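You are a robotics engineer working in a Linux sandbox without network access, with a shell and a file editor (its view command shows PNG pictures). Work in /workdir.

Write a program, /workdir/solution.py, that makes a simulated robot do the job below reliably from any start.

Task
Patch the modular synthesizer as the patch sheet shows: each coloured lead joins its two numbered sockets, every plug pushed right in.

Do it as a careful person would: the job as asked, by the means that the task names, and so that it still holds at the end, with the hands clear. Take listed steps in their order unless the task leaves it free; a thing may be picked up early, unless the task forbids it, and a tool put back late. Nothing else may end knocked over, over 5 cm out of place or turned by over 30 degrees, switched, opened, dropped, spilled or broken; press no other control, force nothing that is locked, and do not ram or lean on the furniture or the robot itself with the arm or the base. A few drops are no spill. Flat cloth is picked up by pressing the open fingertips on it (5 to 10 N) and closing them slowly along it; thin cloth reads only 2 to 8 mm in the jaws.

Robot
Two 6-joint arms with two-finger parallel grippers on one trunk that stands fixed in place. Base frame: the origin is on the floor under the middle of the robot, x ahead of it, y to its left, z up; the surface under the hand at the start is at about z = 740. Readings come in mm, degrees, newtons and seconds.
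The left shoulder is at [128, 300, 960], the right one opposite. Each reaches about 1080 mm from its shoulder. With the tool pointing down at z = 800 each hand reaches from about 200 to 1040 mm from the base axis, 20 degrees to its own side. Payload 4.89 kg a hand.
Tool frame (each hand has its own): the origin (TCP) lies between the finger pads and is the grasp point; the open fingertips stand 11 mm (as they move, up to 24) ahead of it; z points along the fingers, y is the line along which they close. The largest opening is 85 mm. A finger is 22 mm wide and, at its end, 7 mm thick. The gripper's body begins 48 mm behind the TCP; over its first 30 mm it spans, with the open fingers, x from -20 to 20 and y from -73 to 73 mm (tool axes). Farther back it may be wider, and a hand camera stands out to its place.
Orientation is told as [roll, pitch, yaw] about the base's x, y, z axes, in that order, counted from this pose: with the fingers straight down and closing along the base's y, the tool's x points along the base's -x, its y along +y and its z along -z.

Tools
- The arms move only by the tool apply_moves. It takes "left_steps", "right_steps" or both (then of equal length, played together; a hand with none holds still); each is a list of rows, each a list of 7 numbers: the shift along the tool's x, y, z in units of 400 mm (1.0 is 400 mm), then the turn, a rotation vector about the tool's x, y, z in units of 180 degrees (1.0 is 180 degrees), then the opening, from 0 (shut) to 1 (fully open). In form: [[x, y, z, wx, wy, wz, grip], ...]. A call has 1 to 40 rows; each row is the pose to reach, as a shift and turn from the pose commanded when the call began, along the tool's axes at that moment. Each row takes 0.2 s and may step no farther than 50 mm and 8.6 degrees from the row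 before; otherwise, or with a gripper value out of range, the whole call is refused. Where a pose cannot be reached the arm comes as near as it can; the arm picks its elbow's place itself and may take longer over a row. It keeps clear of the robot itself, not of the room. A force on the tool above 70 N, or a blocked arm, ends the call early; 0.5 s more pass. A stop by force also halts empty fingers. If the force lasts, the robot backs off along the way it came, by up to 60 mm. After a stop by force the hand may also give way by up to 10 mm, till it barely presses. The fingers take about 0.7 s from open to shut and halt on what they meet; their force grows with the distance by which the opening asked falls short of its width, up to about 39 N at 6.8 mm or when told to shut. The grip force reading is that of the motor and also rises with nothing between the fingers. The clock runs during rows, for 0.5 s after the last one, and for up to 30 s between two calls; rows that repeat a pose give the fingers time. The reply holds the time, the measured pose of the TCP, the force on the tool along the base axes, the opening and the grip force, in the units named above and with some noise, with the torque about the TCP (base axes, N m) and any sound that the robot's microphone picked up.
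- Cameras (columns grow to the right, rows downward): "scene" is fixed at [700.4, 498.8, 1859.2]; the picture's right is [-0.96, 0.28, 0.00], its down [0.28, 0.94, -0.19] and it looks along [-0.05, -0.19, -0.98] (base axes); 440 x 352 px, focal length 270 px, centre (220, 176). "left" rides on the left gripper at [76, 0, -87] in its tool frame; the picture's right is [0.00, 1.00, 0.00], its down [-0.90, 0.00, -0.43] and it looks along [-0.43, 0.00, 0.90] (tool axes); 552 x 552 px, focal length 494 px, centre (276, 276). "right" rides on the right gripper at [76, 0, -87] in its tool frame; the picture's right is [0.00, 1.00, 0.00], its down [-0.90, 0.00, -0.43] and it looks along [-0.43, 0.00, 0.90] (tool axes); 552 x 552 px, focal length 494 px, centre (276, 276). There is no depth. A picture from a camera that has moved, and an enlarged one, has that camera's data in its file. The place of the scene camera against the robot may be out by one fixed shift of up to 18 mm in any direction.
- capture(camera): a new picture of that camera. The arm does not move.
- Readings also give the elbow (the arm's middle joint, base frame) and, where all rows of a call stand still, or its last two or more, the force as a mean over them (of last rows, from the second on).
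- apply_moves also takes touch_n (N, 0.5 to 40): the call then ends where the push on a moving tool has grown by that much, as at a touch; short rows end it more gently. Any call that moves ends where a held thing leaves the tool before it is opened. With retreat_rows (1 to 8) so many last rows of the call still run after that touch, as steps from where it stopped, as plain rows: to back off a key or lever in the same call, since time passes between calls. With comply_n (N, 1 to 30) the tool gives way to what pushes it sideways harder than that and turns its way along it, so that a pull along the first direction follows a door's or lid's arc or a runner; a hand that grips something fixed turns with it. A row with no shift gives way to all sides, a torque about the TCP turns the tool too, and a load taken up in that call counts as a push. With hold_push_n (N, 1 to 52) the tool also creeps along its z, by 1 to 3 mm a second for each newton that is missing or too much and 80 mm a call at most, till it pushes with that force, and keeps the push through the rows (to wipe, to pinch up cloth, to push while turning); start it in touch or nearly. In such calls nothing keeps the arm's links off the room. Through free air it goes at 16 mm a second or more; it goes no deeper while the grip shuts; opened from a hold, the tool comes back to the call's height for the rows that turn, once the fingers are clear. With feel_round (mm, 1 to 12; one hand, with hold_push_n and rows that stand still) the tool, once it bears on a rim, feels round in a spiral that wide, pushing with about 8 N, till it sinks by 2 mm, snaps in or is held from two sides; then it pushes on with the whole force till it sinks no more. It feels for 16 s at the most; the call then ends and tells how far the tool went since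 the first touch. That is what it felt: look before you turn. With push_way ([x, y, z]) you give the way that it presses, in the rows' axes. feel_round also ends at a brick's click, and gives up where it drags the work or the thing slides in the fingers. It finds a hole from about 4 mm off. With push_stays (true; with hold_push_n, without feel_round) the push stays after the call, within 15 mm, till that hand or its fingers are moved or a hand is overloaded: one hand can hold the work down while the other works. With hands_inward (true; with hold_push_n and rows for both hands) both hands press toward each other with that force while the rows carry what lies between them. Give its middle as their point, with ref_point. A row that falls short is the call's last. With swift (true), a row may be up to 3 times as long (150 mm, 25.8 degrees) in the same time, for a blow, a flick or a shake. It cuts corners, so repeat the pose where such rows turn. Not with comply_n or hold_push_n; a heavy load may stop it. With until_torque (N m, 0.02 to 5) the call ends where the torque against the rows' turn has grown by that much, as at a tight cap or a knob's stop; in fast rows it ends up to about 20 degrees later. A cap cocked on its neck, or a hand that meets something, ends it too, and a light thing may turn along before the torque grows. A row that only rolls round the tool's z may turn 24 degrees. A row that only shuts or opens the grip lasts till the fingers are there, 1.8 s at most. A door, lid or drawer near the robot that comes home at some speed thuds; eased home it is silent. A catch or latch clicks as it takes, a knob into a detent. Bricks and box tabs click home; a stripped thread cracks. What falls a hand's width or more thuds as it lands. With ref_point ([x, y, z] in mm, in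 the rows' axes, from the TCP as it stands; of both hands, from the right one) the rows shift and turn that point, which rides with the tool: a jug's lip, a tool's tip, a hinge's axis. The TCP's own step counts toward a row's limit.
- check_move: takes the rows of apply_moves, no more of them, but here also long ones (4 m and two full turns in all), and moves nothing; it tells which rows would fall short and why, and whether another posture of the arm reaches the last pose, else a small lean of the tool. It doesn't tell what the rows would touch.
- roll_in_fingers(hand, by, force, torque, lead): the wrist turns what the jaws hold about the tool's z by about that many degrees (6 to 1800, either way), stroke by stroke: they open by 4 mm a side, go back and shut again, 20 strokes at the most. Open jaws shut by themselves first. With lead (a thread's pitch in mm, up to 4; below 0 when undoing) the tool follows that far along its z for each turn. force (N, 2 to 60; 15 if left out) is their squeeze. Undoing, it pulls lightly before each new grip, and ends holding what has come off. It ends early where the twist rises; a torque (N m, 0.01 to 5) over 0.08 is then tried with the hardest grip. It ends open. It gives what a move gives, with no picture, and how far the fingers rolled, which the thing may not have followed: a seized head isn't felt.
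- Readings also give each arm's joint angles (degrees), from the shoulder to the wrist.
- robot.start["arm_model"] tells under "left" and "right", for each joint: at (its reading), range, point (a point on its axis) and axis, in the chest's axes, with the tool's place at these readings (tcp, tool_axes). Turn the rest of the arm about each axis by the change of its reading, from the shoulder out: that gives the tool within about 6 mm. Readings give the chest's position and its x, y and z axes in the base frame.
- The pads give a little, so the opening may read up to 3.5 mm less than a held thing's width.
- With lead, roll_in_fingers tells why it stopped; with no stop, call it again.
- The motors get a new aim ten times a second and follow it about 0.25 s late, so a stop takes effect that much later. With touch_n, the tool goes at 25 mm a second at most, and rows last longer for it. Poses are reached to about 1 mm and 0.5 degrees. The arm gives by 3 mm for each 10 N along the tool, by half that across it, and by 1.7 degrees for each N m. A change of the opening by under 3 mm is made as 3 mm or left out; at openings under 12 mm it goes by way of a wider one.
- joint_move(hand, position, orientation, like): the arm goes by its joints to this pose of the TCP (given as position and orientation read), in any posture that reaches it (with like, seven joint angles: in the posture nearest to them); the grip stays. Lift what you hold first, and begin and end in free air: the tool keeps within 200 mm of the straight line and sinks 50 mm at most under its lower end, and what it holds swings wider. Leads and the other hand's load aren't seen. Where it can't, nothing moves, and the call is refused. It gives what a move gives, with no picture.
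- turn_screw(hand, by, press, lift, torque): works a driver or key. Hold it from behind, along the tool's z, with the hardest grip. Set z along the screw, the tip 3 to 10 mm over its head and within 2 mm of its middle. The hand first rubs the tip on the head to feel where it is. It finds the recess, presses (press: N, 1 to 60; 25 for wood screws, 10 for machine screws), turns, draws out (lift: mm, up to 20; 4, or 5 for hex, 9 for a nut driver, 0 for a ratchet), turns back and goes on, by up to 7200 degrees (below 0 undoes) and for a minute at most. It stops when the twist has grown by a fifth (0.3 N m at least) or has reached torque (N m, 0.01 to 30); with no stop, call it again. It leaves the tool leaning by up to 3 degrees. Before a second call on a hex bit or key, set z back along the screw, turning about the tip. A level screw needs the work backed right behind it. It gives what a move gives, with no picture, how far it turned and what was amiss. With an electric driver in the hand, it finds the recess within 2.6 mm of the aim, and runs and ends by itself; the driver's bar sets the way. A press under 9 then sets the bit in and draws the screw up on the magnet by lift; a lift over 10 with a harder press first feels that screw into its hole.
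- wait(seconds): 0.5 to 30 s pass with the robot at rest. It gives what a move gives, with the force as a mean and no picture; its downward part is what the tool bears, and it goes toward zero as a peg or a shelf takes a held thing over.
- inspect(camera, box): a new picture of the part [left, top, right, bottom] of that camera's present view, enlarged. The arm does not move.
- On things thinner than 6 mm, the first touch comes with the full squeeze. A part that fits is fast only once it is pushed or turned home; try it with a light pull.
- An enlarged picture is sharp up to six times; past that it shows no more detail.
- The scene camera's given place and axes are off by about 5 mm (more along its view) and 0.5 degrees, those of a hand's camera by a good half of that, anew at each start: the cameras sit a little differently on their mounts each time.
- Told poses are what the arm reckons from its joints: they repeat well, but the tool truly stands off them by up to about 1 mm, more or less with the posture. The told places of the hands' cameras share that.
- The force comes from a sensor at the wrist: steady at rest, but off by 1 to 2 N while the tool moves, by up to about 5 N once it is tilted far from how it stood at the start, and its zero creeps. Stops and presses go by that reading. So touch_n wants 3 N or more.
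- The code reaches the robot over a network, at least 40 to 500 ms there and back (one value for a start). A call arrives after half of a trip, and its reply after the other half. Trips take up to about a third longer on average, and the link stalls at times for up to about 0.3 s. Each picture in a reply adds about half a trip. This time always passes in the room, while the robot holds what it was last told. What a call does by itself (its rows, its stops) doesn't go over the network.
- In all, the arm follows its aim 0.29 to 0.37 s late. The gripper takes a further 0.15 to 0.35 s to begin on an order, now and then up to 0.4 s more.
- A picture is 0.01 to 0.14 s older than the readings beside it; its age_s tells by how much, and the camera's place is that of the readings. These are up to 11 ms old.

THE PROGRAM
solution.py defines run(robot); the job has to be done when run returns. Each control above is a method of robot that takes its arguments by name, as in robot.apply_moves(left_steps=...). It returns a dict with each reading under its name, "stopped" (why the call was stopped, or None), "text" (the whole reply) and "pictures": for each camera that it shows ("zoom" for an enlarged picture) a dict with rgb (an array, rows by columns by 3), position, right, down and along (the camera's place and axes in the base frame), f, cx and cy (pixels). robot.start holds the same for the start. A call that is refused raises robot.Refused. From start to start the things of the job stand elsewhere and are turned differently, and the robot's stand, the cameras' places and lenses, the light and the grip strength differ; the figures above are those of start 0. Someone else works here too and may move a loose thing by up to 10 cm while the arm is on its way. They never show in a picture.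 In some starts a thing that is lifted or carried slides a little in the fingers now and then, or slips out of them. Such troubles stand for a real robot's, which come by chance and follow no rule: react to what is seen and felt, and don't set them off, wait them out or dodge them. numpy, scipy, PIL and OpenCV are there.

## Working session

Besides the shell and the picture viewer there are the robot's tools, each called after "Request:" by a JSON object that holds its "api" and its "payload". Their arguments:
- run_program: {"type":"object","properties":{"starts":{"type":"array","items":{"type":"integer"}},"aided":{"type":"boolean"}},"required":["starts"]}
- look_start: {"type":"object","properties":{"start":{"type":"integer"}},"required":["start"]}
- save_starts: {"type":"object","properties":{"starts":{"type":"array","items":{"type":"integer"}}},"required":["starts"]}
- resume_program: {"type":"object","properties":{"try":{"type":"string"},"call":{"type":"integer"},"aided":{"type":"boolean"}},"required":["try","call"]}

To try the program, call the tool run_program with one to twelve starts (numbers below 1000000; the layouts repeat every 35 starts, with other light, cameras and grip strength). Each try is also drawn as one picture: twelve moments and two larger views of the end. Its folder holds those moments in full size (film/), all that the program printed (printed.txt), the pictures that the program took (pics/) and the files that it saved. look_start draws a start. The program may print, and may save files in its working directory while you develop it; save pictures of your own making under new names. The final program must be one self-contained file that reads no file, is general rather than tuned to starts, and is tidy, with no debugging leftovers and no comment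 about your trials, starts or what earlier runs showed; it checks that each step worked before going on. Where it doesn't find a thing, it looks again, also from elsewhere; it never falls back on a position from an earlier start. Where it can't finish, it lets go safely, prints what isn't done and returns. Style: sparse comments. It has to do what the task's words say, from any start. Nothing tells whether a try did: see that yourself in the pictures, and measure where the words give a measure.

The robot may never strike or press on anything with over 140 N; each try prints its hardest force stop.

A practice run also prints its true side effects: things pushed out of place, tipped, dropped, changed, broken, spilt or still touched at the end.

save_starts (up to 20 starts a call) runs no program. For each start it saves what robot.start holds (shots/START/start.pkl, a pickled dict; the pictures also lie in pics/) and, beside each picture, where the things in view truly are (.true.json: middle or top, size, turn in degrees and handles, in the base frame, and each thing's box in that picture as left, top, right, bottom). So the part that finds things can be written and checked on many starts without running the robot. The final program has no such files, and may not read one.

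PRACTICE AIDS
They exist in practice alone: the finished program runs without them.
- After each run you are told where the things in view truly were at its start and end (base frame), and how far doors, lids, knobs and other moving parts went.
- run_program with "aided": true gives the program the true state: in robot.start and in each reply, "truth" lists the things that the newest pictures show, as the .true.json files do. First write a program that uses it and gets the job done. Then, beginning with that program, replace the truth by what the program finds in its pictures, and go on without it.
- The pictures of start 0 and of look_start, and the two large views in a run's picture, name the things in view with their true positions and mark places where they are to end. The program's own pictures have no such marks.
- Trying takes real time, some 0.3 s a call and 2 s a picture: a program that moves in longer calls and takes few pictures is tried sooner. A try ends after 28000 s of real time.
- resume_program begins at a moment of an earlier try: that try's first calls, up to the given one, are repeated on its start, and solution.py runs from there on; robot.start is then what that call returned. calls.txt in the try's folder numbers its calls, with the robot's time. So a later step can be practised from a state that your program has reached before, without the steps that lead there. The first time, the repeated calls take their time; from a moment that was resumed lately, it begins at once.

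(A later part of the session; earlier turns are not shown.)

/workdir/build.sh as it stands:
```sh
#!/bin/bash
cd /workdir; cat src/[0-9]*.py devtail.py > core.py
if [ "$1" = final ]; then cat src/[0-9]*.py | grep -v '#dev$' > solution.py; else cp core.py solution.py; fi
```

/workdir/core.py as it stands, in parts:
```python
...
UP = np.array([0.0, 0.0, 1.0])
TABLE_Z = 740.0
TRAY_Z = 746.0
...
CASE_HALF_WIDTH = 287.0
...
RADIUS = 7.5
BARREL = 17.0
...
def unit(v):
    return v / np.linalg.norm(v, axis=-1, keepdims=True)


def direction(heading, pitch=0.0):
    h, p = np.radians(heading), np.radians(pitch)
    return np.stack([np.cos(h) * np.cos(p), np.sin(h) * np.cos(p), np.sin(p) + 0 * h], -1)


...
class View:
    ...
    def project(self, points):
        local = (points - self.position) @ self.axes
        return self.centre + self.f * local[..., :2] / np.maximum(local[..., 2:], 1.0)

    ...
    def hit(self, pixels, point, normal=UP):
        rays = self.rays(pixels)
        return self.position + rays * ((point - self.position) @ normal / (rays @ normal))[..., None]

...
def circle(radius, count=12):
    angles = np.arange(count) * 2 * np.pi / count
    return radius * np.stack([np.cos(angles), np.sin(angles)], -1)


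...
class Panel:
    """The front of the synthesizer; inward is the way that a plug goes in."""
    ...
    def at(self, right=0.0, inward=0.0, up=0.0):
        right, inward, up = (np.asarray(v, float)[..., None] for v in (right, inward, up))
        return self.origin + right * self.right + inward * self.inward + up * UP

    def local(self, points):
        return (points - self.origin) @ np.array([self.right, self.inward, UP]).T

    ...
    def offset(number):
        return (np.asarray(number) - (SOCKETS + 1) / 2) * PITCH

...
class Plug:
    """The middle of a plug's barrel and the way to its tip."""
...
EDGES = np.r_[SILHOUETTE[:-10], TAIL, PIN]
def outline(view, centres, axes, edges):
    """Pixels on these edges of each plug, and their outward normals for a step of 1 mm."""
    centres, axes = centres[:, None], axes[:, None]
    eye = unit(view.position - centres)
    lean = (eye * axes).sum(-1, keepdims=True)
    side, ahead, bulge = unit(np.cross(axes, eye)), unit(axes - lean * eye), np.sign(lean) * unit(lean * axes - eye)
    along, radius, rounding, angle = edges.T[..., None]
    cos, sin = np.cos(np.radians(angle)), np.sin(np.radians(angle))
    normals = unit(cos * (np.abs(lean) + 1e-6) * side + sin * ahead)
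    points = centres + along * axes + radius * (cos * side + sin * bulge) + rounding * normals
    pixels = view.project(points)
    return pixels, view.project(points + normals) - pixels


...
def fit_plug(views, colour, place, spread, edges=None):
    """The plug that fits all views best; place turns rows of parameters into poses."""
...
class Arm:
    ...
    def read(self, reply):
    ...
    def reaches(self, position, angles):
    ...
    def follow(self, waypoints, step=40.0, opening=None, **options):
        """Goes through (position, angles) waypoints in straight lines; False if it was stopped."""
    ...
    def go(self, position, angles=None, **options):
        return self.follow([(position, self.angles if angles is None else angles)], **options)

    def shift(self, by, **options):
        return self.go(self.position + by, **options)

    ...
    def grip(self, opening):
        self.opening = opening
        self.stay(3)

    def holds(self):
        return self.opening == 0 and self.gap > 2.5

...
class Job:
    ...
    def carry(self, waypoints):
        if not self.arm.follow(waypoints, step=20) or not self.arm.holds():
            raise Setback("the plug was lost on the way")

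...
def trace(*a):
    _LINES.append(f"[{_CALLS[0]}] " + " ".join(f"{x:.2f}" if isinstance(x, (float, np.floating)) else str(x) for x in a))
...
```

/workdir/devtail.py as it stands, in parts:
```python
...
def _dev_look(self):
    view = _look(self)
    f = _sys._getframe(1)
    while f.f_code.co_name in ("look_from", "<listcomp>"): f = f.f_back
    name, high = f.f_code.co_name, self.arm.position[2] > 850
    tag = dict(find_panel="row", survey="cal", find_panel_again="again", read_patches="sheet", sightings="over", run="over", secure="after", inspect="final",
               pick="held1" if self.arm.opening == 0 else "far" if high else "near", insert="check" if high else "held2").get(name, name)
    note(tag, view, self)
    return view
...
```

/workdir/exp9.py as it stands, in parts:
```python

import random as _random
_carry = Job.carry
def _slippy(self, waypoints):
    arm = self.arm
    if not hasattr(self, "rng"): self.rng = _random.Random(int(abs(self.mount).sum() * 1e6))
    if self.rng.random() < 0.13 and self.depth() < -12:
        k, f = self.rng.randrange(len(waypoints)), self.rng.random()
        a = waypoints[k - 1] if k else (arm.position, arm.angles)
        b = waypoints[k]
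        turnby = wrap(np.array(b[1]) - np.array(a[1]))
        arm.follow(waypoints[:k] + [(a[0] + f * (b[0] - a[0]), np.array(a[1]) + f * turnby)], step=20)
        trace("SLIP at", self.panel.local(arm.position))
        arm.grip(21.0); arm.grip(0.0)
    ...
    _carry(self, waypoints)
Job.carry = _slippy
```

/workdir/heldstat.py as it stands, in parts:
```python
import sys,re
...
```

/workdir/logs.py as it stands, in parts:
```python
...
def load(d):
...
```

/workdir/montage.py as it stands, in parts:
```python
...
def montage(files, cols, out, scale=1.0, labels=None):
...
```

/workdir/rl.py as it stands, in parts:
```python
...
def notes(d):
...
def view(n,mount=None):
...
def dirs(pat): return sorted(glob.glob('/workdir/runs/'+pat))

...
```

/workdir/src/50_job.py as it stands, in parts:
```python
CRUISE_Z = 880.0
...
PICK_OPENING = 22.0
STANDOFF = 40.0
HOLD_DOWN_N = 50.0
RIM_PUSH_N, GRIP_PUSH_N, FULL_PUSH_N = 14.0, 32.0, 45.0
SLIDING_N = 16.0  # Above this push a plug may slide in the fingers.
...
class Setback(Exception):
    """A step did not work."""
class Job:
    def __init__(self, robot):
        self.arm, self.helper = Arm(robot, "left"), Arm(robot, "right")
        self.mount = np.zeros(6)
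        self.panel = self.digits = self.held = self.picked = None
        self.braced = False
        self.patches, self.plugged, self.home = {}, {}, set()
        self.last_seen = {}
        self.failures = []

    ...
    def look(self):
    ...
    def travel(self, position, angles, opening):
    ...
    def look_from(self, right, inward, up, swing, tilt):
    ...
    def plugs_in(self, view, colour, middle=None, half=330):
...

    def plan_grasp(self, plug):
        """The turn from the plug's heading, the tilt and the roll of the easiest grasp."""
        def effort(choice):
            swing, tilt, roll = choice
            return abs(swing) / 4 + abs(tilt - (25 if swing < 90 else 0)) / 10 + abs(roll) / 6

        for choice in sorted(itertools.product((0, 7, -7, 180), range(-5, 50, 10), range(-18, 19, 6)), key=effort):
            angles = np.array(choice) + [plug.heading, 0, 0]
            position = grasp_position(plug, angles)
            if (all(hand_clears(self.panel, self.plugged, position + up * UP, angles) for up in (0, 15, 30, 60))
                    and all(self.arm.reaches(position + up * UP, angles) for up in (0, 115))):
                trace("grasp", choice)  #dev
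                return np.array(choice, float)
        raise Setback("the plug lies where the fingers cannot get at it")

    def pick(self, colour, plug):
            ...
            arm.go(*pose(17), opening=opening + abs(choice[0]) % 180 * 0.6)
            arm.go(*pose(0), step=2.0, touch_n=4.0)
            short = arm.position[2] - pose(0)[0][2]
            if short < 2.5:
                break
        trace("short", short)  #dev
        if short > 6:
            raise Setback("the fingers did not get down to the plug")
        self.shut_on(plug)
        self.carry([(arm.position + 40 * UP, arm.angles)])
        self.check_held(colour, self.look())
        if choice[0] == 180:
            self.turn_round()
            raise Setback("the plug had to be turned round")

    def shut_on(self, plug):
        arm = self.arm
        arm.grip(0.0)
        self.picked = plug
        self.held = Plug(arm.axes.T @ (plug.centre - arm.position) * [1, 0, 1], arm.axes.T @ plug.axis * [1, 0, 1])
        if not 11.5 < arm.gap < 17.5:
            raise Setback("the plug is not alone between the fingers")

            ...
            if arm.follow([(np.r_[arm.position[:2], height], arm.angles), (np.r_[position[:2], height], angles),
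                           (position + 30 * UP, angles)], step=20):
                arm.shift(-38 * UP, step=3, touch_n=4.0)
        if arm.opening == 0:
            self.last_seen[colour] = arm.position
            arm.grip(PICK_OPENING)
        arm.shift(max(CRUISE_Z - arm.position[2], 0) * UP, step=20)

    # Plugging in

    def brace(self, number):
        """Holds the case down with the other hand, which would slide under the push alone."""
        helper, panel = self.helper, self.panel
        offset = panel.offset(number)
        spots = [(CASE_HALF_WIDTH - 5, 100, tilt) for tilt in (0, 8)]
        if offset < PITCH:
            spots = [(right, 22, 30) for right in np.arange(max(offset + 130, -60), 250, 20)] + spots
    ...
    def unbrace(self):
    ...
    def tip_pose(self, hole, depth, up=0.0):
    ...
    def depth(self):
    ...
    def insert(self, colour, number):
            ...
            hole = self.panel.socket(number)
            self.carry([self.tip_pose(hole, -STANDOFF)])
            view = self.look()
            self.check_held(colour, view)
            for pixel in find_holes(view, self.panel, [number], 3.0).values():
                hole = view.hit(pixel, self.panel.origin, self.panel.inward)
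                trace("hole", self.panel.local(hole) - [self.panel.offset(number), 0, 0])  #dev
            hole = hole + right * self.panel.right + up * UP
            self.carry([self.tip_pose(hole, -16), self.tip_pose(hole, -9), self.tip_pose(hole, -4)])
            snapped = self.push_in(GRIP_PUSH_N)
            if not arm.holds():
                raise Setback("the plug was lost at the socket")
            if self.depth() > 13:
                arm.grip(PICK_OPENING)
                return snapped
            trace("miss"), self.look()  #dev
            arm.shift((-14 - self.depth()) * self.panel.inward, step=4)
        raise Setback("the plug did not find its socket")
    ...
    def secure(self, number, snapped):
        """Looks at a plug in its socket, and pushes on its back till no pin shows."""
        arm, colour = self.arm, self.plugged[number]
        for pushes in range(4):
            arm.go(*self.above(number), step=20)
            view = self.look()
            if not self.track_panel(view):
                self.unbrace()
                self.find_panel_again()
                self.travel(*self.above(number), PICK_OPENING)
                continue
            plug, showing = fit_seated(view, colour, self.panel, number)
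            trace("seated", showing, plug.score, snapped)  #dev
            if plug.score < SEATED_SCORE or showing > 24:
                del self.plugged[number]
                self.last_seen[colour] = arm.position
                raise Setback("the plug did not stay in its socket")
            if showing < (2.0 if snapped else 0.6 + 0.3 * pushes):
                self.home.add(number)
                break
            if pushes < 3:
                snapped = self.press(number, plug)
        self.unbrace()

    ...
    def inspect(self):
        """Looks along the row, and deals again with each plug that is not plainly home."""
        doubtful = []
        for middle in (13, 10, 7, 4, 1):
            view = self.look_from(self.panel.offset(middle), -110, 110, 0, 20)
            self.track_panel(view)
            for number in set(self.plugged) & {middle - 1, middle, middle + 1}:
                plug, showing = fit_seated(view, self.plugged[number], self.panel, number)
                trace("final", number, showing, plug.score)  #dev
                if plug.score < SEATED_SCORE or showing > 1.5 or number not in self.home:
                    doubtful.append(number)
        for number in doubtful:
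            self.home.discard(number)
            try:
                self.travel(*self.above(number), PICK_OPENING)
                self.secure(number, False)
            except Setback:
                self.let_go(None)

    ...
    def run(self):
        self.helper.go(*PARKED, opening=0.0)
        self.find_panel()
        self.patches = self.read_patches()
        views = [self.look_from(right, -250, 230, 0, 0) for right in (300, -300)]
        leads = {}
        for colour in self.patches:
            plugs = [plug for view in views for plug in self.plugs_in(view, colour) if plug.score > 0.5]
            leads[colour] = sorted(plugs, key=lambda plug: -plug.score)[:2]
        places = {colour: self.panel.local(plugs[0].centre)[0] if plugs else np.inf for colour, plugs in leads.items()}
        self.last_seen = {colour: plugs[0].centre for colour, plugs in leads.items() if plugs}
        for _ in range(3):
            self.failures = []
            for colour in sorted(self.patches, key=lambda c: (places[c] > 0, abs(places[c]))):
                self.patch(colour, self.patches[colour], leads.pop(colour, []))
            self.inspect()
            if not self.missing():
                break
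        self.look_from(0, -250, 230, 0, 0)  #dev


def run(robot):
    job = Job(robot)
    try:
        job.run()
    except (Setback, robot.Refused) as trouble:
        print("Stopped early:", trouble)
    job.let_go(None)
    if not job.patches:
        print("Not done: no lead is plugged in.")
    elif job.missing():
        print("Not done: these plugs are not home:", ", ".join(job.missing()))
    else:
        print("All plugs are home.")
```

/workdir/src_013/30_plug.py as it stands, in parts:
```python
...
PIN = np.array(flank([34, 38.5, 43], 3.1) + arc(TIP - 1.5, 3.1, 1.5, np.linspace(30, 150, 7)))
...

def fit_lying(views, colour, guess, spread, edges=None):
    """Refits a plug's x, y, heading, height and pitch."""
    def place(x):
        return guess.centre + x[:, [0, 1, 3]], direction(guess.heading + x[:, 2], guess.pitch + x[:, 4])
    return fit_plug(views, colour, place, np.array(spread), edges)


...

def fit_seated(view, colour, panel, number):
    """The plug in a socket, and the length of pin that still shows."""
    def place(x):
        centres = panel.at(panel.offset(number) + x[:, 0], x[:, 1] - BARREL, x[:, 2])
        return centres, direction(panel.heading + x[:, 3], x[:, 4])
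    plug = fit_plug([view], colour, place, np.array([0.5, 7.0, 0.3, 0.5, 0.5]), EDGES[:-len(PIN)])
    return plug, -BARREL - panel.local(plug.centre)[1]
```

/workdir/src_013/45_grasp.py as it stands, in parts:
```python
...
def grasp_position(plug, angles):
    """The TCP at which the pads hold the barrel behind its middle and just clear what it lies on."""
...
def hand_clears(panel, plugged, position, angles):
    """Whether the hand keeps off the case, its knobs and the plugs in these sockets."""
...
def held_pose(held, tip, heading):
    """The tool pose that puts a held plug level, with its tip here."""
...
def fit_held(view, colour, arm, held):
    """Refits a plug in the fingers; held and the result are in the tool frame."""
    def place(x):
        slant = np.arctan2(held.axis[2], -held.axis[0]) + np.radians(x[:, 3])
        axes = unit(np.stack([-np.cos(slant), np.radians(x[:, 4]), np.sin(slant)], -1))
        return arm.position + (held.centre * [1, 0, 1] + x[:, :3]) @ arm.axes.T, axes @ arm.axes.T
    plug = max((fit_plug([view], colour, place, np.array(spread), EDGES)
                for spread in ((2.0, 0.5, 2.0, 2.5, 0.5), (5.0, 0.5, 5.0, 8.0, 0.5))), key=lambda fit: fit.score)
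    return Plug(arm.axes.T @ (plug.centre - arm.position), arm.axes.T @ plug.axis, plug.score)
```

View /workdir/view/m.png

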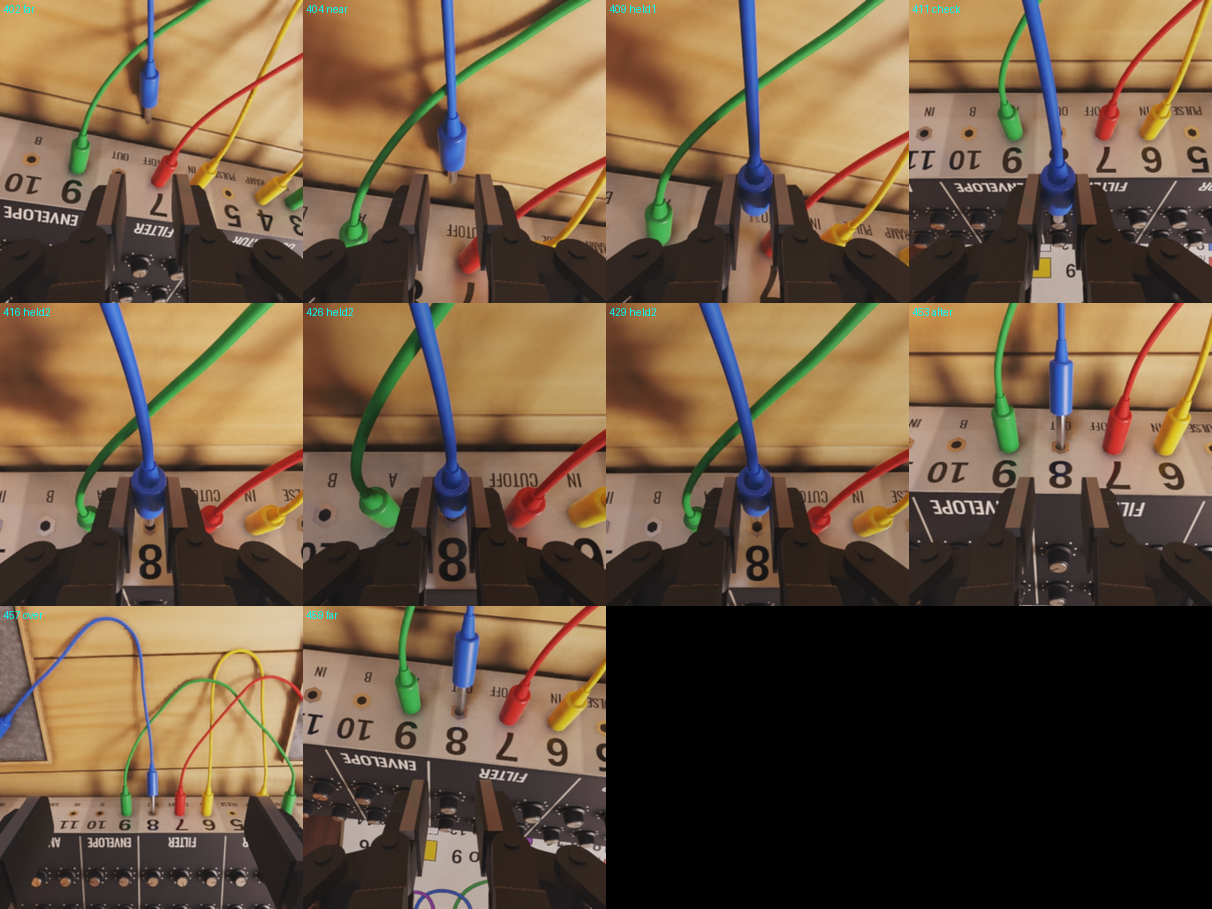

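```bash
cd /workdir && python3 tr.py 016_start70 204 258 | grep -v "changed by as much" | cut -c1-140; python3 tr.py 016_start70 645 684 | grep -v "changed by as much" | cut -c1-140;  python3 tr.py 016_start70 805 820 | grep -v "changed by as much" | cut -c1-140; python3 - <<'EOF'
from rl import *
from montage import montage
N=[n for n in notes('016_start70') if 210<=n['call']<=250 or 655<=n['call']<=680]
N=[n for n in N if n['tag'] in ('near','held1') or n['call'] in range(246,251)][:12]
montage([n['file'] for n in N],4,'view/m.png',0.55,[f"{n['call']} {n['tag']}" for n in N])
EOF
```

```text
205 setback the plug was lost on the way
209 plugs green [([-88,-67] -42, 0.73)]
209 == green 9 3
209 grasp (0, 25, 0)
211 plugs green [([-89,-68] -37, 0.76)]
213 lying [-87.3 -66. -35.3] -84.86 -12.82 0.72
215 short 0.72
218 held [ 2.7 -0. 23.9] [-34.3 0. 52.9] -> [ 2.3 0.4 24.8] [-32.9 0.5 55.9] 0.63
220 held [ 2.3 0.4 24.8] [-32.9 0.5 55.9] -> [ 7. 0.1 19.1] [-19.9 -0.3 57.7] 0.62
220 setback the plug sits badly in the fingers
226 plugs green [([-79,-68] -38, 0.74)]
226 == green 9 4
226 grasp (0, 25, 0)
228 plugs green [([-82,-68] -38, 0.86)]
230 lying [-79. -64.6 -39.5] -83.91 -2.20 0.74
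232 short 0.15
235 held [ 0.6 0. 21.6] [-41.2 0. 43. ] -> [-0.9 0.4 24.5] [-39.6 0.8 51.1] 0.65
237 held [-0.9 0.4 24.5] [-39.6 0.8 51.1] -> [ 7.7 0.2 10. ] [-28.8 -0.6 39.6] 0.45
237 track [0.4 0.1 0. ] 0.76
237 brace 282.00 100 0
240 braced [-0.6 0.9 1.2] [-13.5 -3.5 49.7]
242 held [ 7.7 0.2 10. ] [-28.8 -0.6 39.6] -> [11.1 0.5 6.1] [-23.6 0.4 37.8] 0.42
242 setback the plug sits badly in the fingers
250 plugs green [([-76,-33] -64, 0.54)]
250 == green 9 5
250 setback the plug lies where the fingers cannot get at it
253 plugs green [([-76,-36] -63, 0.5)]
255 plugs green [([-66,-41] -64, 0.63)]
255 == green 9 6
255 setback the plug lies where the fingers cannot get at it
258 plugs green [([-78,-36] -62, 0.51)]
646 track [ 0. -0.1 0. ] 0.92
646 final 12 0.11 0.73
646 final 13 0.33 0.82
646 final 14 0.21 0.87
648 track [-0. -0.1 0. ] 0.93
648 final 10 -0.16 0.72
648 final 11 -0.07 0.84
650 track [-0.1 0.3 -0. ] 0.94
650 final 8 -0.16 0.86
650 final 6 0.16 0.78
650 final 7 -0.08 0.83
652 track [-0.1 0.2 0.1] 0.93
652 final 3 -0.43 0.77
652 final 4 0.55 0.86
654 track [-0.1 0.2 -0.1] 0.91
654 final 1 -0.54 0.85
656 plugs green [([-79,-68] -94, 0.71)]
656 == green 9 0
656 grasp (0, 25, 6)
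658 plugs green [([-59,-81] -86, 0.84)]
660 lying [-63.5 -80.4 -28.8] -132.25 -5.42 0.04
660 setback the plug does not show from close by
663 plugs green [([-78,-66] -95, 0.71)]
663 == green 9 1
663 grasp (7, 25, 6)
665 plugs green [([-59,-79] -87, 0.85)]
667 lying [-62.2 -78.9 -30. ] -132.58 -4.86 0.07
667 setback the plug does not show from close by
670 plugs green [([-78,-66] -95, 0.7)]
672 plugs green [([-72,-70] -91, 0.82)]
672 == green 9 2
672 grasp (0, 25, 0)
674 plugs green [([-60,-81] -86, 0.85)]
676 lying [-70. -79.3 -21. ] -133.37 -8.04 0.57
678 short 0.37
681 held [ 0.4 -0. 23.4] [-38.9 0. 49.1] -> [ 5.9 0.1 25.4] [-29.4 -0.5 56.4] 0.74
683 held [ 5.9 0.1 25.4] [-29.4 -0.5 56.4] -> [ 5.7 0.4 25.3] [-29.5 -0.4 56.5] 0.78
683 track [ 0. 0.2 -0. ] 0.85
683 brace 282.00 100 0
805 setback the plug was lost on the way
810 plugs green [([ 57,-86] -55, 0.67)]
810 == green 9 1
810 grasp (0, 25, 0)
812 plugs green [([ 55,-89] 137, 0.51)]
814 lying [ 57.1 -86.5 -33.9] -92.51 -14.75 0.73
816 short 0.10
819 held [ 2.5 -0. 24. ] [-33.7 -0. 54. ] -> [ 7. 0.4 22.5] [-20.1 0.4 60.9] 0.62
819 setback the plug sits badly in the fingers
```

View /workdir/view/m.png

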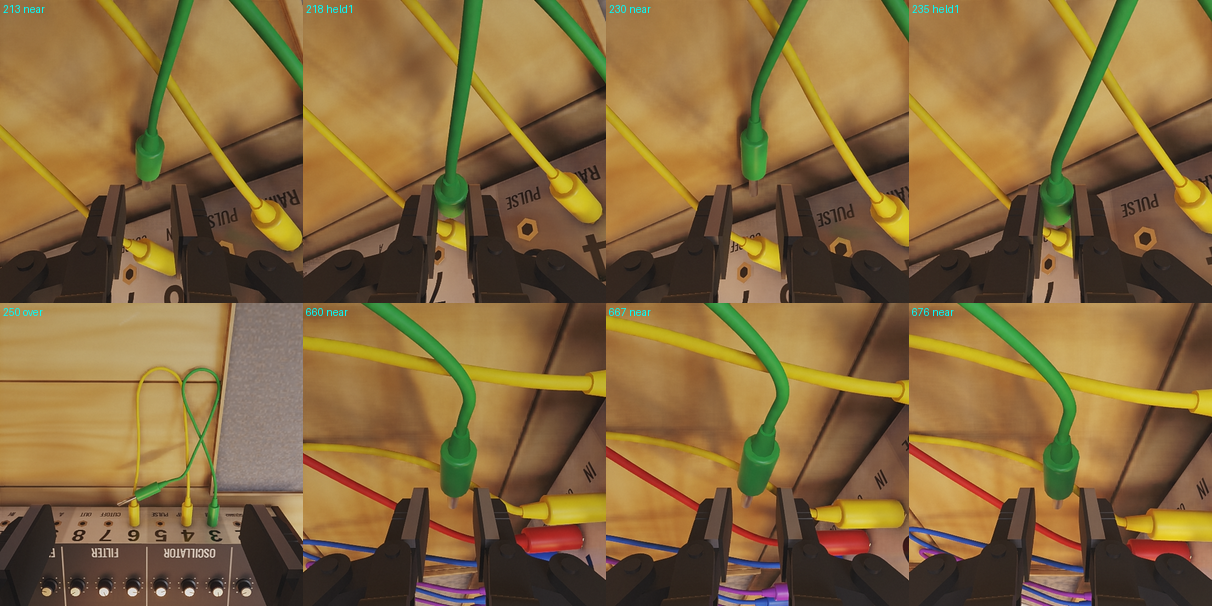

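```bash
cd /workdir && python3 heldstat.py '016_*' | python3 -c "
import sys,re
for l in sys.stdin:
    T=[[float(x) for x in m] for m in re.findall(r'T (\S+) \((\S+),(\S+)\) E (\S+) \((\S+),(\S+)\)',l)]
    if not T:
        if l.strip(): s=l.strip()[-2:]
        continue
    if max(max(abs(t[0]-25),abs(t[3]-25)) for t in T)>5: print(s,l.strip()[:150])
"; for d in runs/016_*; do grep "\] lying" $d/trace.txt | awk '{print $(NF-1)}' ; done | sort -n | head -24 | paste -sd' '
```

```text
67 207 gre | T -154.9 (-16,28) E 24.9 (0,24) 0.74 | T -155.2 (-16,28) E 24.8 (0,24) 0.81 | T -155.2 (-16,28) E 24.9 (0,24) 0.79
67 284 red | T -154.6 (-16,29) E 24.9 (1,24) 0.71 | T -155.0 (-17,29) E 25.0 (1,24) 0.82 | T -155.0 (-16,29) E 24.7 (-0,26) 0.72
67 326 red | T -152.8 (-23,30) E 23.0 (-6,26) 0.72 | T -158.2 (-24,30) E 22.8 (-6,26) 0.83 | T -157.2 (-24,30) E 23.6 (-6,27) 0.78
70 218 gre | T 41.2 (3,23) E 41.5 (2,25) 0.63 | T 53.8 (4,23) E 55.1 (7,19) 0.62
70 235 gre | T 34.6 (1,21) E 34.5 (-1,24) 0.65 | T 102.7 (5,24) E 39.0 (8,10) 0.45 | T 102.1 (5,24) E 42.4 (11,6) 0.42
70 681 gre | T 41.5 (7,23) E 41.3 (6,25) 0.74 | T 41.4 (7,23) E 41.6 (6,25) 0.78
70 717 gre | T 39.2 (3,23) E 38.7 (3,25) 0.68 | T 38.4 (4,23) E 38.9 (2,25) 0.77
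70 739 gre | T 37.8 (1,22) E 37.1 (0,24) 0.66
70 755 gre | T 38.2 (3,23) E 39.0 (2,24) 0.64
70 771 gre | T 42.1 (4,24) E 42.4 (3,25) 0.67
70 797 gre | T 40.0 (3,26) E 39.4 (2,27) 0.70 | T 39.4 (3,26) E 39.7 (2,28) 0.78
70 819 gre | T 40.1 (3,23) E 54.8 (7,22) 0.62
70 834 gre | T 35.1 (2,23) E 35.4 (1,25) 0.70 | T 35.1 (2,22) E 35.2 (0,25) 0.79
70 856 gre | T 36.3 (3,23) E 35.7 (1,25) 0.68 | T 36.6 (3,22) E 36.1 (0,26) 0.79 | T 37.0 (3,21) E 36.4 (1,24) 0.70
70 880 gre | T 36.1 (2,21) E 36.6 (1,22) 0.65 | T 36.8 (3,21) E 35.9 (1,24) 0.77 | T 37.1 (3,21) E 36.6 (1,24) 0.72
72 171 gre | T 32.2 (-0,20) E 32.1 (-1,23) 0.79 | T 32.9 (-0,19) E 31.8 (-0,22) 0.78
72 193 gre | T 34.0 (-0,21) E 33.4 (-0,24) 0.67 | T 33.4 (0,21) E 32.8 (0,24) 0.79
72 215 gre | T 37.1 (2,22) E 41.2 (4,21) 0.60
72 231 gre | T 33.2 (1,23) E 41.6 (8,14) 0.62 | T 33.6 (2,22) E 31.0 (1,26) 0.73 | T 32.9 (2,22) E 32.3 (1,27) 0.74
72 385 blu | T 34.1 (-0,21) E 40.3 (6,14) 0.68 | T 34.4 (0,21) E 41.4 (8,12) 0.66 | T 34.4 (1,21) E 41.3 (9,11) 0.71
72 409 blu | T 33.9 (-0,22) E 40.3 (5,16) 0.69 | T 33.6 (0,23) E 41.2 (8,13) 0.69 | T 34.0 (-0,22) E 40.6 (8,13) 0.71 | T 37.5 (-0,22) E 47.7 (11,8) 0.70
72 478 blu | T 27.9 (3,25) E 43.1 (12,11) 0.45 | T 28.1 (2,26) E 37.6 (10,17) 0.52 | T 27.6 (3,26) E 26.5 (7,22) 0.57
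72 502 blu | T 25.1 (2,27) E 38.9 (10,19) 0.59 | T 24.9 (2,27) E 33.4 (9,17) 0.55 | T 25.4 (2,27) E 40.2 (11,17) 0.56
72 567 blu | T 34.8 (-0,24) E 35.2 (2,24) 0.73 | T 35.4 (-0,23) E 37.4 (4,20) 0.65 | T 35.6 (0,24) E 41.3 (7,16) 0.73
-17.72 -16.19 -14.75 -13.87 -13.62 -12.92 -12.82 -12.72 -11.95 -11.37 -11.35 -10.85 -10.25 -9.64 -9.28 -9.12 -8.69 -8.04 -7.11 -5.42 -4.86 -3.57 -3.45 -3.16
```

```bash
cd /workdir && cat > t_held.py <<'EOF'
from rl import *
import re,sys
from montage import montage
class A: pass
def cases(pat):
    for d in dirs(pat):
        tr=open(d+'/trace.txt').read()
        cols={int(m[1]):m[2] for m in re.finditer(r'\[(\d+)\] == (\w+)',tr)}
        held={int(m[1]):m for m in re.finditer(r'\[(\d+)\] held \[(.*?)\] \[(.*?)\] -> \[(.*?)\] \[(.*?)\] (\S+)',tr)}
        for n in notes(d):
            if n['call'] in held and n['truth']:
                c=cols[max(k for k in cols if k<=n['call'])]; m=held[n['call']]
                c0,t0,c1,t1=[np.array(m[i].split(),float) for i in (2,3,4,5)]
                P=[t for t in n['truth'] if t['name']==c+' synthesizer plug']
                if not P: continue
                t=min(P,key=lambda t:np.linalg.norm(np.array(t['centre'])-n['position']))
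                if np.linalg.norm(np.array(t['centre'])-n['position'])>50: continue
                ax=direction(t['yaw']+90,t['tilt']-90)
                if (n['axes'].T@ax)[0]>0.5: ax=-ax
                a=n['axes'].T@ax; tc=n['axes'].T@(np.array(t['centre'])-9*ax-n['position'])
                arm=A(); arm.position=n['position']; arm.axes=n['axes']
                yield dict(n=n,colour=c,arm=arm,prior=Plug(c0,t0-c0),est=Plug(c1,t1-c1,float(m[6])),true=Plug(tc,a),name=d[-2:]+'/'+str(n['call']))
def slant(p): return np.degrees(np.arctan2(p.axis[2],-p.axis[0]))
def draw(c,plugs):
    v=view(c['n']); im=cv2.resize(np.ascontiguousarray(v.rgb),None,fx=3,fy=3,interpolation=cv2.INTER_CUBIC)
    for p,col in plugs:
        px,_=outline(v,(c['arm'].position+c['arm'].axes@p.centre)[None],(c['arm'].axes@p.axis)[None],EDGES)
        for q in px[0]: cv2.circle(im,tuple((q*3).astype(int)),2,col,-1)
    return im[780:1320,640:1020]
if __name__=='__main__':
    C=[c for c in cases('016_start72') if c['n']['call'] in (385,502,478,231)]
    montage([draw(c,[(c['est'],(255,0,0)),(c['true'],(255,255,0))]) for c in C],4,'view/m.png',0.85,[c['name'] for c in C])
EOF
python3 t_held.py
```

```text
(no output)
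```

View /workdir/view/m.png

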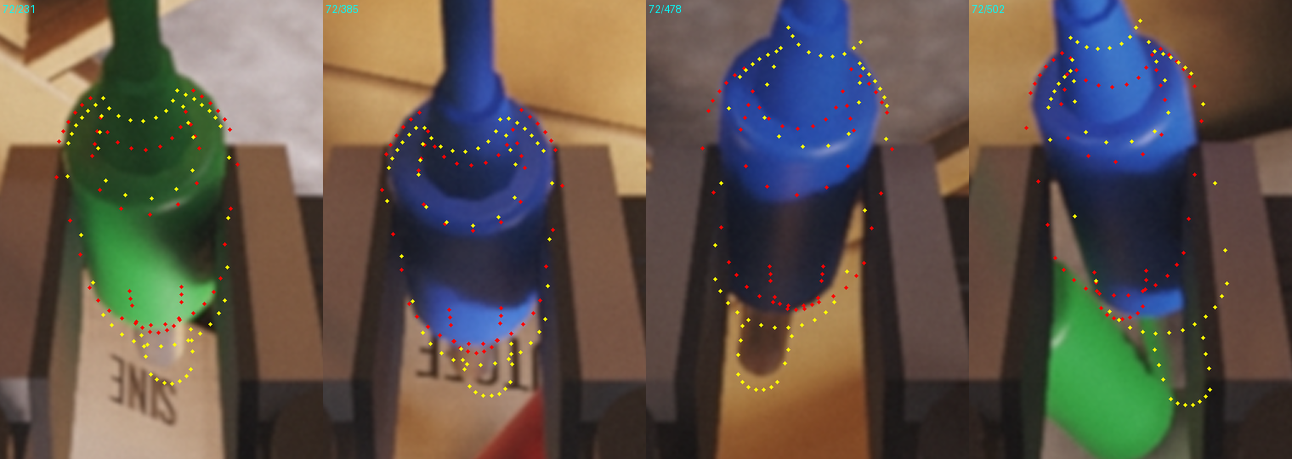

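```bash
cd /workdir && python3 - <<'EOF'
s=open('src/30_plug.py').read()
s=s.replace('''    """Pixels on these edges of each plug, and their outward normals for a step of 1 mm."""''','''    """Pixels on these edges of each plug, and their outward normals for a step of 1 mm (nil if hidden)."""''')
s=s.replace('''    pixels = view.project(points)
    return pixels, view.project(points + normals) - pixels
''','''    hidden = (along > BARREL) & ((along - BARREL) * np.sqrt(1 - lean ** 2) < -lean * (RADIUS - 0.7))
    pixels = view.project(points)
    return pixels, view.project(points + normals * ~hidden) - pixels
''')
open('src/30_plug.py','w').write(s)
EOF
./build.sh; cat > t_held2.py <<'EOF'
from t_held import *
import core
from multiprocessing import Pool
def fit(view,colour,arm,held,spread):
    def place(x):
        sl = np.arctan2(held.axis[2], -held.axis[0]) + np.radians(x[:, 3])
        axes = unit(np.stack([-np.cos(sl), np.radians(x[:, 4]), np.sin(sl)], -1))
        return arm.position + (held.centre * [1, 0, 1] + x[:, :3]) @ arm.axes.T, axes @ arm.axes.T
    plug=fit_plug([view], colour, place, np.array(spread), EDGES)
    return Plug(arm.axes.T @ (plug.centre - arm.position), arm.axes.T @ plug.axis, plug.score)
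SP=[(2.0,0.5,2.0,2.5,0.5),(5.0,0.5,5.0,8.0,0.5),(5.0,1.0,5.0,8.0,4.0)]
def job(d):
    out=[]
    for k,c in enumerate(cases(d.split('/')[-1])):
        odd=abs(slant(c['true'])-25)>4 or abs(slant(c['est'])-25)>5 or abs(c['true'].axis[1])>0.05
        if not odd and k%5: continue
        prior=c['prior'] if abs(slant(c['prior'])-slant(c['true']))<5 and c['prior'].centre[2]>18 else Plug([1,0,23],[-np.cos(.5),0,np.sin(.5)])
        v=view(c['n']); out.append((c['name'],c['colour'],odd,c['true'],c['est'],[fit(v,c['colour'],c['arm'],prior,s) for s in SP]))
    return out
if __name__=='__main__':
    with Pool(2) as P: R=sum(P.map(job,dirs('01[56]_*'),1),[])
    pickle.dump(R,open('held2.pkl','wb'))
EOF
time python3 t_held2.py; cat > t_held3.py <<'EOF'
from t_held import *
R=pickle.load(open('held2.pkl','rb'))
yaw=lambda p: np.degrees(np.arcsin(p.axis[1]))
N=[r for r in R if not r[2]]; print(len(N))
for nm,pick in (('old',lambda r:r[4]),('narrow',lambda r:r[5][0]),('wide',lambda r:r[5][1]),('yaw',lambda r:r[5][2]),('n+yaw',lambda r:max(r[5][0],r[5][2],key=lambda p:p.score)),('n+yaw-.04',lambda r:r[5][2] if r[5][2].score>r[5][0].score+0.04 else r[5][0])):
    E=np.array([[slant(pick(r))-slant(r[3]),yaw(pick(r))-yaw(r[3]),*(pick(r).tip-r[3].tip)] for r in N])
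    print(nm,'mean',E.mean(0),'sd',E.std(0).round(2).tolist(),'max',np.abs(E-E.mean(0)).max(0))
f=lambda p:f'{slant(p):.0f}/{yaw(p):.0f}({p.centre[0]:.0f},{p.centre[2]:.0f}){p.score:.2f}'
for r in R:
    if r[2] and (abs(slant(r[4])-slant(r[3]))>2 or abs(yaw(r[3]))>2.5 or any(abs(slant(p)-slant(r[3]))>3 for p in r[5][1:])): print(r[0],r[1][:3],'T',f(r[3]),'old',f(r[4]),*[f(p) for p in r[5]])
EOF
python3 t_held3.py
```

```text
117
old mean [-0.4  0.1 -0.6  0.2  1.8] sd [0.52, 0.36, 1.22, 0.57, 0.99] max [1.6 0.9 3.8 1.6 3. ]
narrow mean [-0.4  0.  -0.5  0.2  1.6] sd [0.64, 0.41, 1.21, 0.57, 1.1] max [2.3 1.6 3.5 1.5 4.1]
wide mean [-0.4  0.  -0.6  0.2  1.7] sd [0.5, 0.37, 1.25, 0.57, 0.96] max [1.4 1.  3.6 1.6 2.7]
yaw mean [-0.3  0.1 -0.4  0.2  1.5] sd [0.42, 0.36, 1.13, 0.58, 0.92] max [1.5 0.9 3.7 1.7 2.8]
n+yaw mean [-0.3  0.1 -0.4  0.2  1.7] sd [0.42, 0.36, 1.17, 0.57, 0.96] max [1.  0.9 3.6 1.7 2.9]
n+yaw-.04 mean [-0.3  0.1 -0.4  0.2  1.7] sd [0.48, 0.36, 1.2, 0.54, 1.05] max [1.4 0.9 3.5 1.4 4. ]
70/218 gre T 41/-9(3,23)0.00 old 41/0(2,25)0.63 41/-0(2,25)0.64 41/-0(2,26)0.64 41/-0(2,25)0.64
70/220 gre T 54/-7(4,23)0.00 old 55/-0(7,19)0.62 32/-0(1,18)0.45 52/-1(3,24)0.57 53/-2(5,23)0.59
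70/235 gre T 35/-4(1,21)0.00 old 35/0(-1,24)0.65 34/0(-1,25)0.66 34/0(-1,25)0.65 34/1(-1,24)0.66
70/237 gre T 103/-12(5,24)0.00 old 39/-1(8,10)0.45 23/0(4,26)0.35 20/1(5,23)0.40 22/-4(2,30)0.43
70/242 gre T 102/-14(5,24)0.00 old 42/-0(11,6)0.42 30/0(-1,23)0.33 35/-0(7,9)0.36 34/2(2,16)0.37
70/681 gre T 42/15(7,23)0.00 old 41/-1(6,25)0.74 33/-0(5,22)0.49 41/-1(6,25)0.74 41/-1(7,24)0.74
70/717 gre T 39/-7(3,23)0.00 old 39/-0(3,25)0.68 39/0(3,24)0.69 39/-0(3,25)0.68 39/-0(3,25)0.68
70/739 gre T 38/-8(1,22)0.00 old 37/-0(0,24)0.66 38/-0(1,22)0.60 38/0(1,23)0.62 37/-0(1,23)0.64
70/755 gre T 38/-8(3,23)0.00 old 39/0(2,24)0.64 39/0(2,24)0.63 38/0(2,25)0.68 38/0(2,24)0.67
70/771 gre T 42/-5(4,24)0.00 old 42/0(3,25)0.67 42/1(3,25)0.67 55/0(8,22)0.57 42/1(3,25)0.68
70/797 gre T 40/-6(3,26)0.00 old 39/-0(2,27)0.70 40/-0(3,27)0.69 39/-0(2,27)0.70 39/-0(3,27)0.70
70/819 gre T 40/-5(3,23)0.00 old 55/0(7,22)0.62 40/0(2,25)0.73 40/-0(2,25)0.72 40/-0(2,25)0.72
70/834 gre T 35/-6(2,23)0.00 old 35/0(1,25)0.70 35/0(0,26)0.68 35/-0(1,25)0.71 35/-0(1,25)0.71
70/856 gre T 36/-6(3,23)0.00 old 36/0(1,25)0.68 37/0(3,23)0.69 36/0(1,24)0.68 36/0(1,24)0.68
70/880 gre T 36/-8(2,21)0.00 old 37/-0(1,22)0.65 37/-0(1,22)0.65 40/-0(6,16)0.59 36/-1(2,22)0.63
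72/193 gre T 34/3(-0,21)0.00 old 33/1(-0,24)0.67 33/1(0,23)0.67 40/0(5,15)0.59 33/1(-0,24)0.67
72/215 gre T 37/1(2,22)0.00 old 41/0(4,21)0.60 41/0(4,21)0.58 36/0(1,27)0.64 37/1(1,27)0.64
72/231 gre T 33/2(1,23)0.00 old 42/1(8,14)0.62 41/1(5,18)0.57 41/1(8,15)0.60 31/2(0,27)0.67
72/233 gre T 34/0(2,22)0.00 old 31/2(1,26)0.73 31/1(1,27)0.72 30/1(-0,29)0.72 30/2(1,27)0.74
72/385 blu T 34/2(-0,21)0.00 old 40/-0(6,14)0.68 40/-0(5,17)0.68 40/-0(6,14)0.70 40/-0(6,14)0.70
72/387 blu T 34/-1(0,21)0.00 old 41/0(8,12)0.66 28/0(-2,27)0.64 34/-0(2,23)0.78 34/-0(2,23)0.78
72/392 blu T 34/-2(1,21)0.00 old 41/0(9,11)0.71 31/0(1,23)0.72 41/0(8,12)0.72 34/0(2,22)0.79
72/409 blu T 34/1(-0,22)0.00 old 40/-0(5,16)0.69 38/0(3,21)0.63 40/-0(5,16)0.70 40/-0(6,16)0.70
72/411 blu T 34/-1(0,23)0.00 old 41/-0(8,13)0.69 32/0(-0,25)0.68 34/-0(1,24)0.79 34/-0(1,24)0.79
72/416 blu T 34/-1(-0,22)0.00 old 41/0(8,13)0.71 31/-0(0,24)0.70 40/0(8,14)0.72 40/0(8,14)0.72
72/429 blu T 37/0(-0,22)0.00 old 48/0(11,8)0.70 29/-0(-1,28)0.53 43/0(7,15)0.72 42/1(6,16)0.69
72/478 blu T 28/-6(3,25)0.00 old 43/-0(12,11)0.45 25/-0(5,24)0.43 30/-0(7,20)0.44 27/-5(3,29)0.77
72/480 blu T 28/-3(2,26)0.00 old 38/-1(10,17)0.52 23/-0(4,26)0.56 23/-0(3,26)0.57 27/-5(4,28)0.84
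72/485 blu T 28/-3(3,26)0.00 old 27/-1(7,22)0.57 26/-1(5,25)0.58 26/-1(6,24)0.58 28/-5(4,27)0.75
72/502 blu T 25/8(2,27)0.00 old 39/0(10,19)0.59 36/0(7,23)0.52 38/1(9,19)0.55 25/8(3,28)0.77
72/504 blu T 25/6(2,27)0.00 old 33/1(9,17)0.55 31/2(6,24)0.62 31/1(7,22)0.60 25/7(3,29)0.74
72/509 blu T 25/6(2,27)0.00 old 40/0(11,17)0.56 29/1(5,24)0.48 40/-0(9,21)0.57 25/7(3,29)0.76
72/567 blu T 35/-0(-0,24)0.00 old 35/0(2,24)0.73 35/0(1,24)0.74 41/1(6,16)0.71 41/1(6,16)0.70
72/574 blu T 36/0(0,24)0.00 old 41/0(7,16)0.73 41/-0(5,19)0.71 41/0(7,15)0.74 41/0(7,15)0.74
real	1m47.102s
user	3m4.521s
sys	0m8.240s
```

```bash
cd /workdir && cp -r src src_016 && python3 - <<'EOF'
def sub(s,a,b):
    assert s.count(a)==1,(s.count(a),a)
    return s.replace(a,b)
s=open('src/45_grasp.py').read()
s=sub(s,'(5.0, 0.5, 5.0, 8.0, 0.5))), key','(5.0, 1.0, 5.0, 8.0, 4.0))), key')
open('src/45_grasp.py','w').write(s)

s=open('src/30_plug.py').read()
s=sub(s,'''def fit_lying(views''','''def first_good(fits, enough):
    """The first of these plugs that scores enough, or else the best."""
    tried = []
    for plug in fits:
        tried.append(plug)
        if plug.score > enough:
            break
    return max(tried, key=lambda plug: plug.score)


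def fit_lying(views''')
a=s.index('def fit_seated')
s=s[:a]+'''def fit_seated(view, colour, panel, number):
    """The plug in a socket, and the length of pin that still shows."""
    def fit(showing):
        def place(x):
            centres = panel.at(panel.offset(number) + x[:, 0], x[:, 1] - BARREL - showing, x[:, 2])
            return centres, direction(panel.heading + x[:, 3], x[:, 4])
        return fit_plug([view], colour, place, np.array([0.5, 7.0, 0.3, 0.5, 0.5]), EDGES[:-len(PIN)])
    plug = first_good(map(fit, (0, 20)), 0.4)
    return plug, -BARREL - panel.local(plug.centre)[1]


'''
open('src/30_plug.py','w').write(s)

s=open('src/50_job.py').read()
a=s.index('    def plan_grasp'); b=s.index('    # Plugging in')
s=s[:a]+'''    def plan_grasp(self, plug, swings=(0, 7, -7, 180)):
        """The swing from the plug's heading, the position and the angles of the easiest grasp."""
        def effort(choice):
            swing, tilt, roll = choice
            return abs(swing) / 4 + abs(tilt - (SLANT + plug.pitch if swing < 90 else 0)) / 10 + abs(roll) / 6

        for swing, tilt, roll in sorted(itertools.product(swings, range(-5, 50, 5), range(-18, 19, 6)), key=effort):
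            angles = (plug.heading + swing, tilt, roll)
            position = grasp_position(plug, angles)
            if (all(hand_clears(self.panel, self.plugged, position + up * UP, angles) for up in (0, 15, 30, 60))
                    and all(self.arm.reaches(position + up * UP, angles) for up in (0, 115))):
                trace("grasp", (swing, tilt, roll))  #dev
                return swing, position, angles
        raise Setback("the plug lies where the fingers cannot get at it")

    def close_in(self, colour, plug):
        """Comes down over a plug, measuring it from two heights; gives the plug and the hand's swing."""
        swing, position, angles = self.plan_grasp(plug)
        self.travel(position + 110 * UP - 25 * direction(angles[0]) * (angles[1] > 15), angles, PICK_OPENING)
        far = self.look()
        there = [p for p in self.plugs_in(far, colour, plug.centre, 70)
                 if np.linalg.norm(p.centre - plug.centre) < 32 and abs(p.axis @ plug.axis) > 0.9]
        if not there:
            raise Setback("the plug is not where it was")
        plug = Plug(there[0].centre, there[0].axis * np.sign(there[0].axis @ plug.axis))
        _, position, angles = self.plan_grasp(plug, [swing])
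        self.arm.go(position + 28 * UP, angles)
        views = [far, self.look()]
        # It may rest on another lead, above the table.
        guesses = [Plug(plug.centre + up * UP + up * (far.position - plug.centre) * [1, 1, 0]
                        / (far.position - plug.centre)[2], plug.axis) for up in (0, 12, 24)]
        plug = first_good((fit_lying(views, colour, guess, (2.5, 2.5, 2.0, 4.0, 5.0), EDGES) for guess in guesses), 0.55)
        trace("lying", self.panel.local(plug.centre), plug.heading, plug.pitch, plug.score)  #dev
        if plug.score < 0.42:
            raise Setback("the plug does not show from close by")
        plug.centre[2] = max(plug.centre[2], TABLE_Z + RADIUS)
        return plug, swing

    def pick(self, colour, plug):
        arm = self.arm
        self.last_seen[colour] = plug.centre
        plug, swing = self.close_in(colour, plug)
        _, position, angles = self.plan_grasp(plug, [swing])
        for opening in (PICK_OPENING, 18.0):
            arm.go(position + 17 * UP, angles, opening=opening + abs(swing) % 180 * 0.6)
            arm.go(position, angles, step=2.0, touch_n=4.0)
            short = arm.position[2] - position[2]
            if short < 2.5:
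                break
        trace("short", short)  #dev
        if short > 6:
            raise Setback("the fingers did not get down to the plug")
        self.shut_on(plug)
        if not 11.5 < arm.gap < 17.5:
            arm.grip(PICK_OPENING)
            raise Setback("the plug is not alone between the fingers")
        self.carry([(arm.position + 40 * UP, arm.angles)])
        if swing == 180:
            raise Setback("the plug has to be turned round")
        self.check_held(colour, self.look())

    def shut_on(self, plug):
        arm = self.arm
        arm.grip(0.0)
        self.held = Plug(arm.axes.T @ (plug.centre - arm.position) * [1, 0, 1], arm.axes.T @ plug.axis * [1, 0, 1])

    def check_held(self, colour, view):
        held = fit_held(view, colour, self.arm, self.held)
        trace("held", self.held.centre, self.held.tip, "->", held.centre, held.tip, round(held.score, 2))  #dev
        if held.score < 0.44:
            raise Setback("the plug does not show in the fingers")
        if not (-10 < held_pose(held, UP, 0)[1][1] < STEEPEST and held.centre @ held.axis > -2):
            raise Setback("the plug sits badly in the fingers")
        self.held = held

    def carry(self, waypoints, **options):
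        if not self.arm.follow(waypoints, step=20, **options) or not self.arm.holds():
            raise Setback("the plug was lost or held up on the way")

    def lay_down(self):
        """Lowers the held plug to the table, well clear of the case and pointing toward it."""
        arm, panel = self.arm, self.panel
        right = panel.local(arm.position)[0]
        if self.depth() > -STANDOFF and abs(right) < CASE_HALF_WIDTH:
            arm.shift((-STANDOFF - self.depth()) * panel.inward, step=10)
        centre = panel.at(np.clip(right, -200, 300), -170, TRAY_Z + RADIUS - panel.origin[2])
        for swing in (0, 30, -30, 60, -60, 90, -90):
            plug = Plug(centre, direction(panel.heading + swing))
            position, angles = held_pose(self.held, plug.tip, plug.heading)
            if arm.reaches(position, angles):
                break
        height = max(arm.position[2], panel.origin[2] + 55)
        if arm.follow([(np.r_[arm.position[:2], height], arm.angles), (np.r_[position[:2], height], angles),
                       (position + 30 * UP, angles)], step=20):
            arm.shift(-38 * UP, step=3, touch_n=4.0)

    def let_go(self, colour=None):
        """Lays down what is held and lifts both hands clear."""
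        arm = self.arm
        self.unbrace()
        if arm.holds():
            self.lay_down()
        if arm.opening == 0:
            self.last_seen[colour] = arm.position
            arm.grip(PICK_OPENING)
        arm.shift(max(CRUISE_Z - arm.position[2], 0) * UP, step=20)

'''+s[b:]
s=sub(s,'self.panel = self.digits = self.held = self.picked = None','self.panel = self.digits = self.held = None')
s=sub(s,'''STANDOFF = 40.0
''','''STANDOFF = 40.0
SLANT, STEEPEST = 25.0, 37.0  # Held more steeply, a plug hides its pin from the hand's camera.
''')
s=sub(s,'''            self.carry([self.tip_pose(hole, -16), self.tip_pose(hole, -9), self.tip_pose(hole, -4)])
''','''            self.carry([self.tip_pose(hole, depth) for depth in (-16, -9, -4)], touch_n=10.0)
''')
s=sub(s,'''        arm.grip(0.0)
        self.held = Plug(arm.axes.T @ (plug.centre - arm.position), arm.axes.T @ plug.axis)
''','''        self.shut_on(plug)
''')
s=sub(s,'showing > 24:','showing > 27:')
s=sub(s,'''            except Setback:
                self.let_go(None)''','''            except Setback:
                self.let_go()''')
s=sub(s,'''    job.let_go(None)
''','''    job.let_go()
    job.arm.shift(120 * UP)
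''')
s=sub(s,'''        self.look_from(0, -250, 230, 0, 0)  #dev
''','')
open('src/50_job.py','w').write(s)
d=open('devtail.py').read()
d=sub(d,'''pick="held1" if self.arm.opening == 0 else "far" if high else "near"''','''pick="held1", close_in="far" if high else "near"''')
open('devtail.py','w').write(d)
EOF
./build.sh && python3 - <<'EOF'
from rl import *
for n in notes('016_start72'):
    if n['call']==453:
        v=view(n); pn=n['panel']; pn=Panel(pn.at(-1.8,13.2+0.4),pn.heading-1.4)
        p,s=fit_seated(v,'blue',pn,8); print(s,p.score)
EOF
```

```text
33.795218418937694 0.521318256855011
```

```bash
cd /workdir && python3 - <<'EOF'
s=open('src/50_job.py').read()
a=s.index('        # It may rest on another lead'); b=s.index('        trace("lying"')
s=s[:a]+'''        # It may rest on another lead, above the table.
        centres = (far.hit(far.project(plug.centre), plug.centre + up * UP) for up in (0, 12, 24))
        guesses = [Plug(centre, plug.axis) for centre in centres]
        plug = first_good((fit_lying(views, colour, guess, (2.5, 2.5, 2, 4, 5), EDGES) for guess in guesses), 0.55)
'''+s[b:]
open('src/50_job.py','w').write(s)
EOF
./build.sh && python3 -c "import core" && sed -i 's/"the plug was lost on the way"/"slipped"/' exp9.py && cat core.py exp9.py > solution.py
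```

```text
(no output)
```

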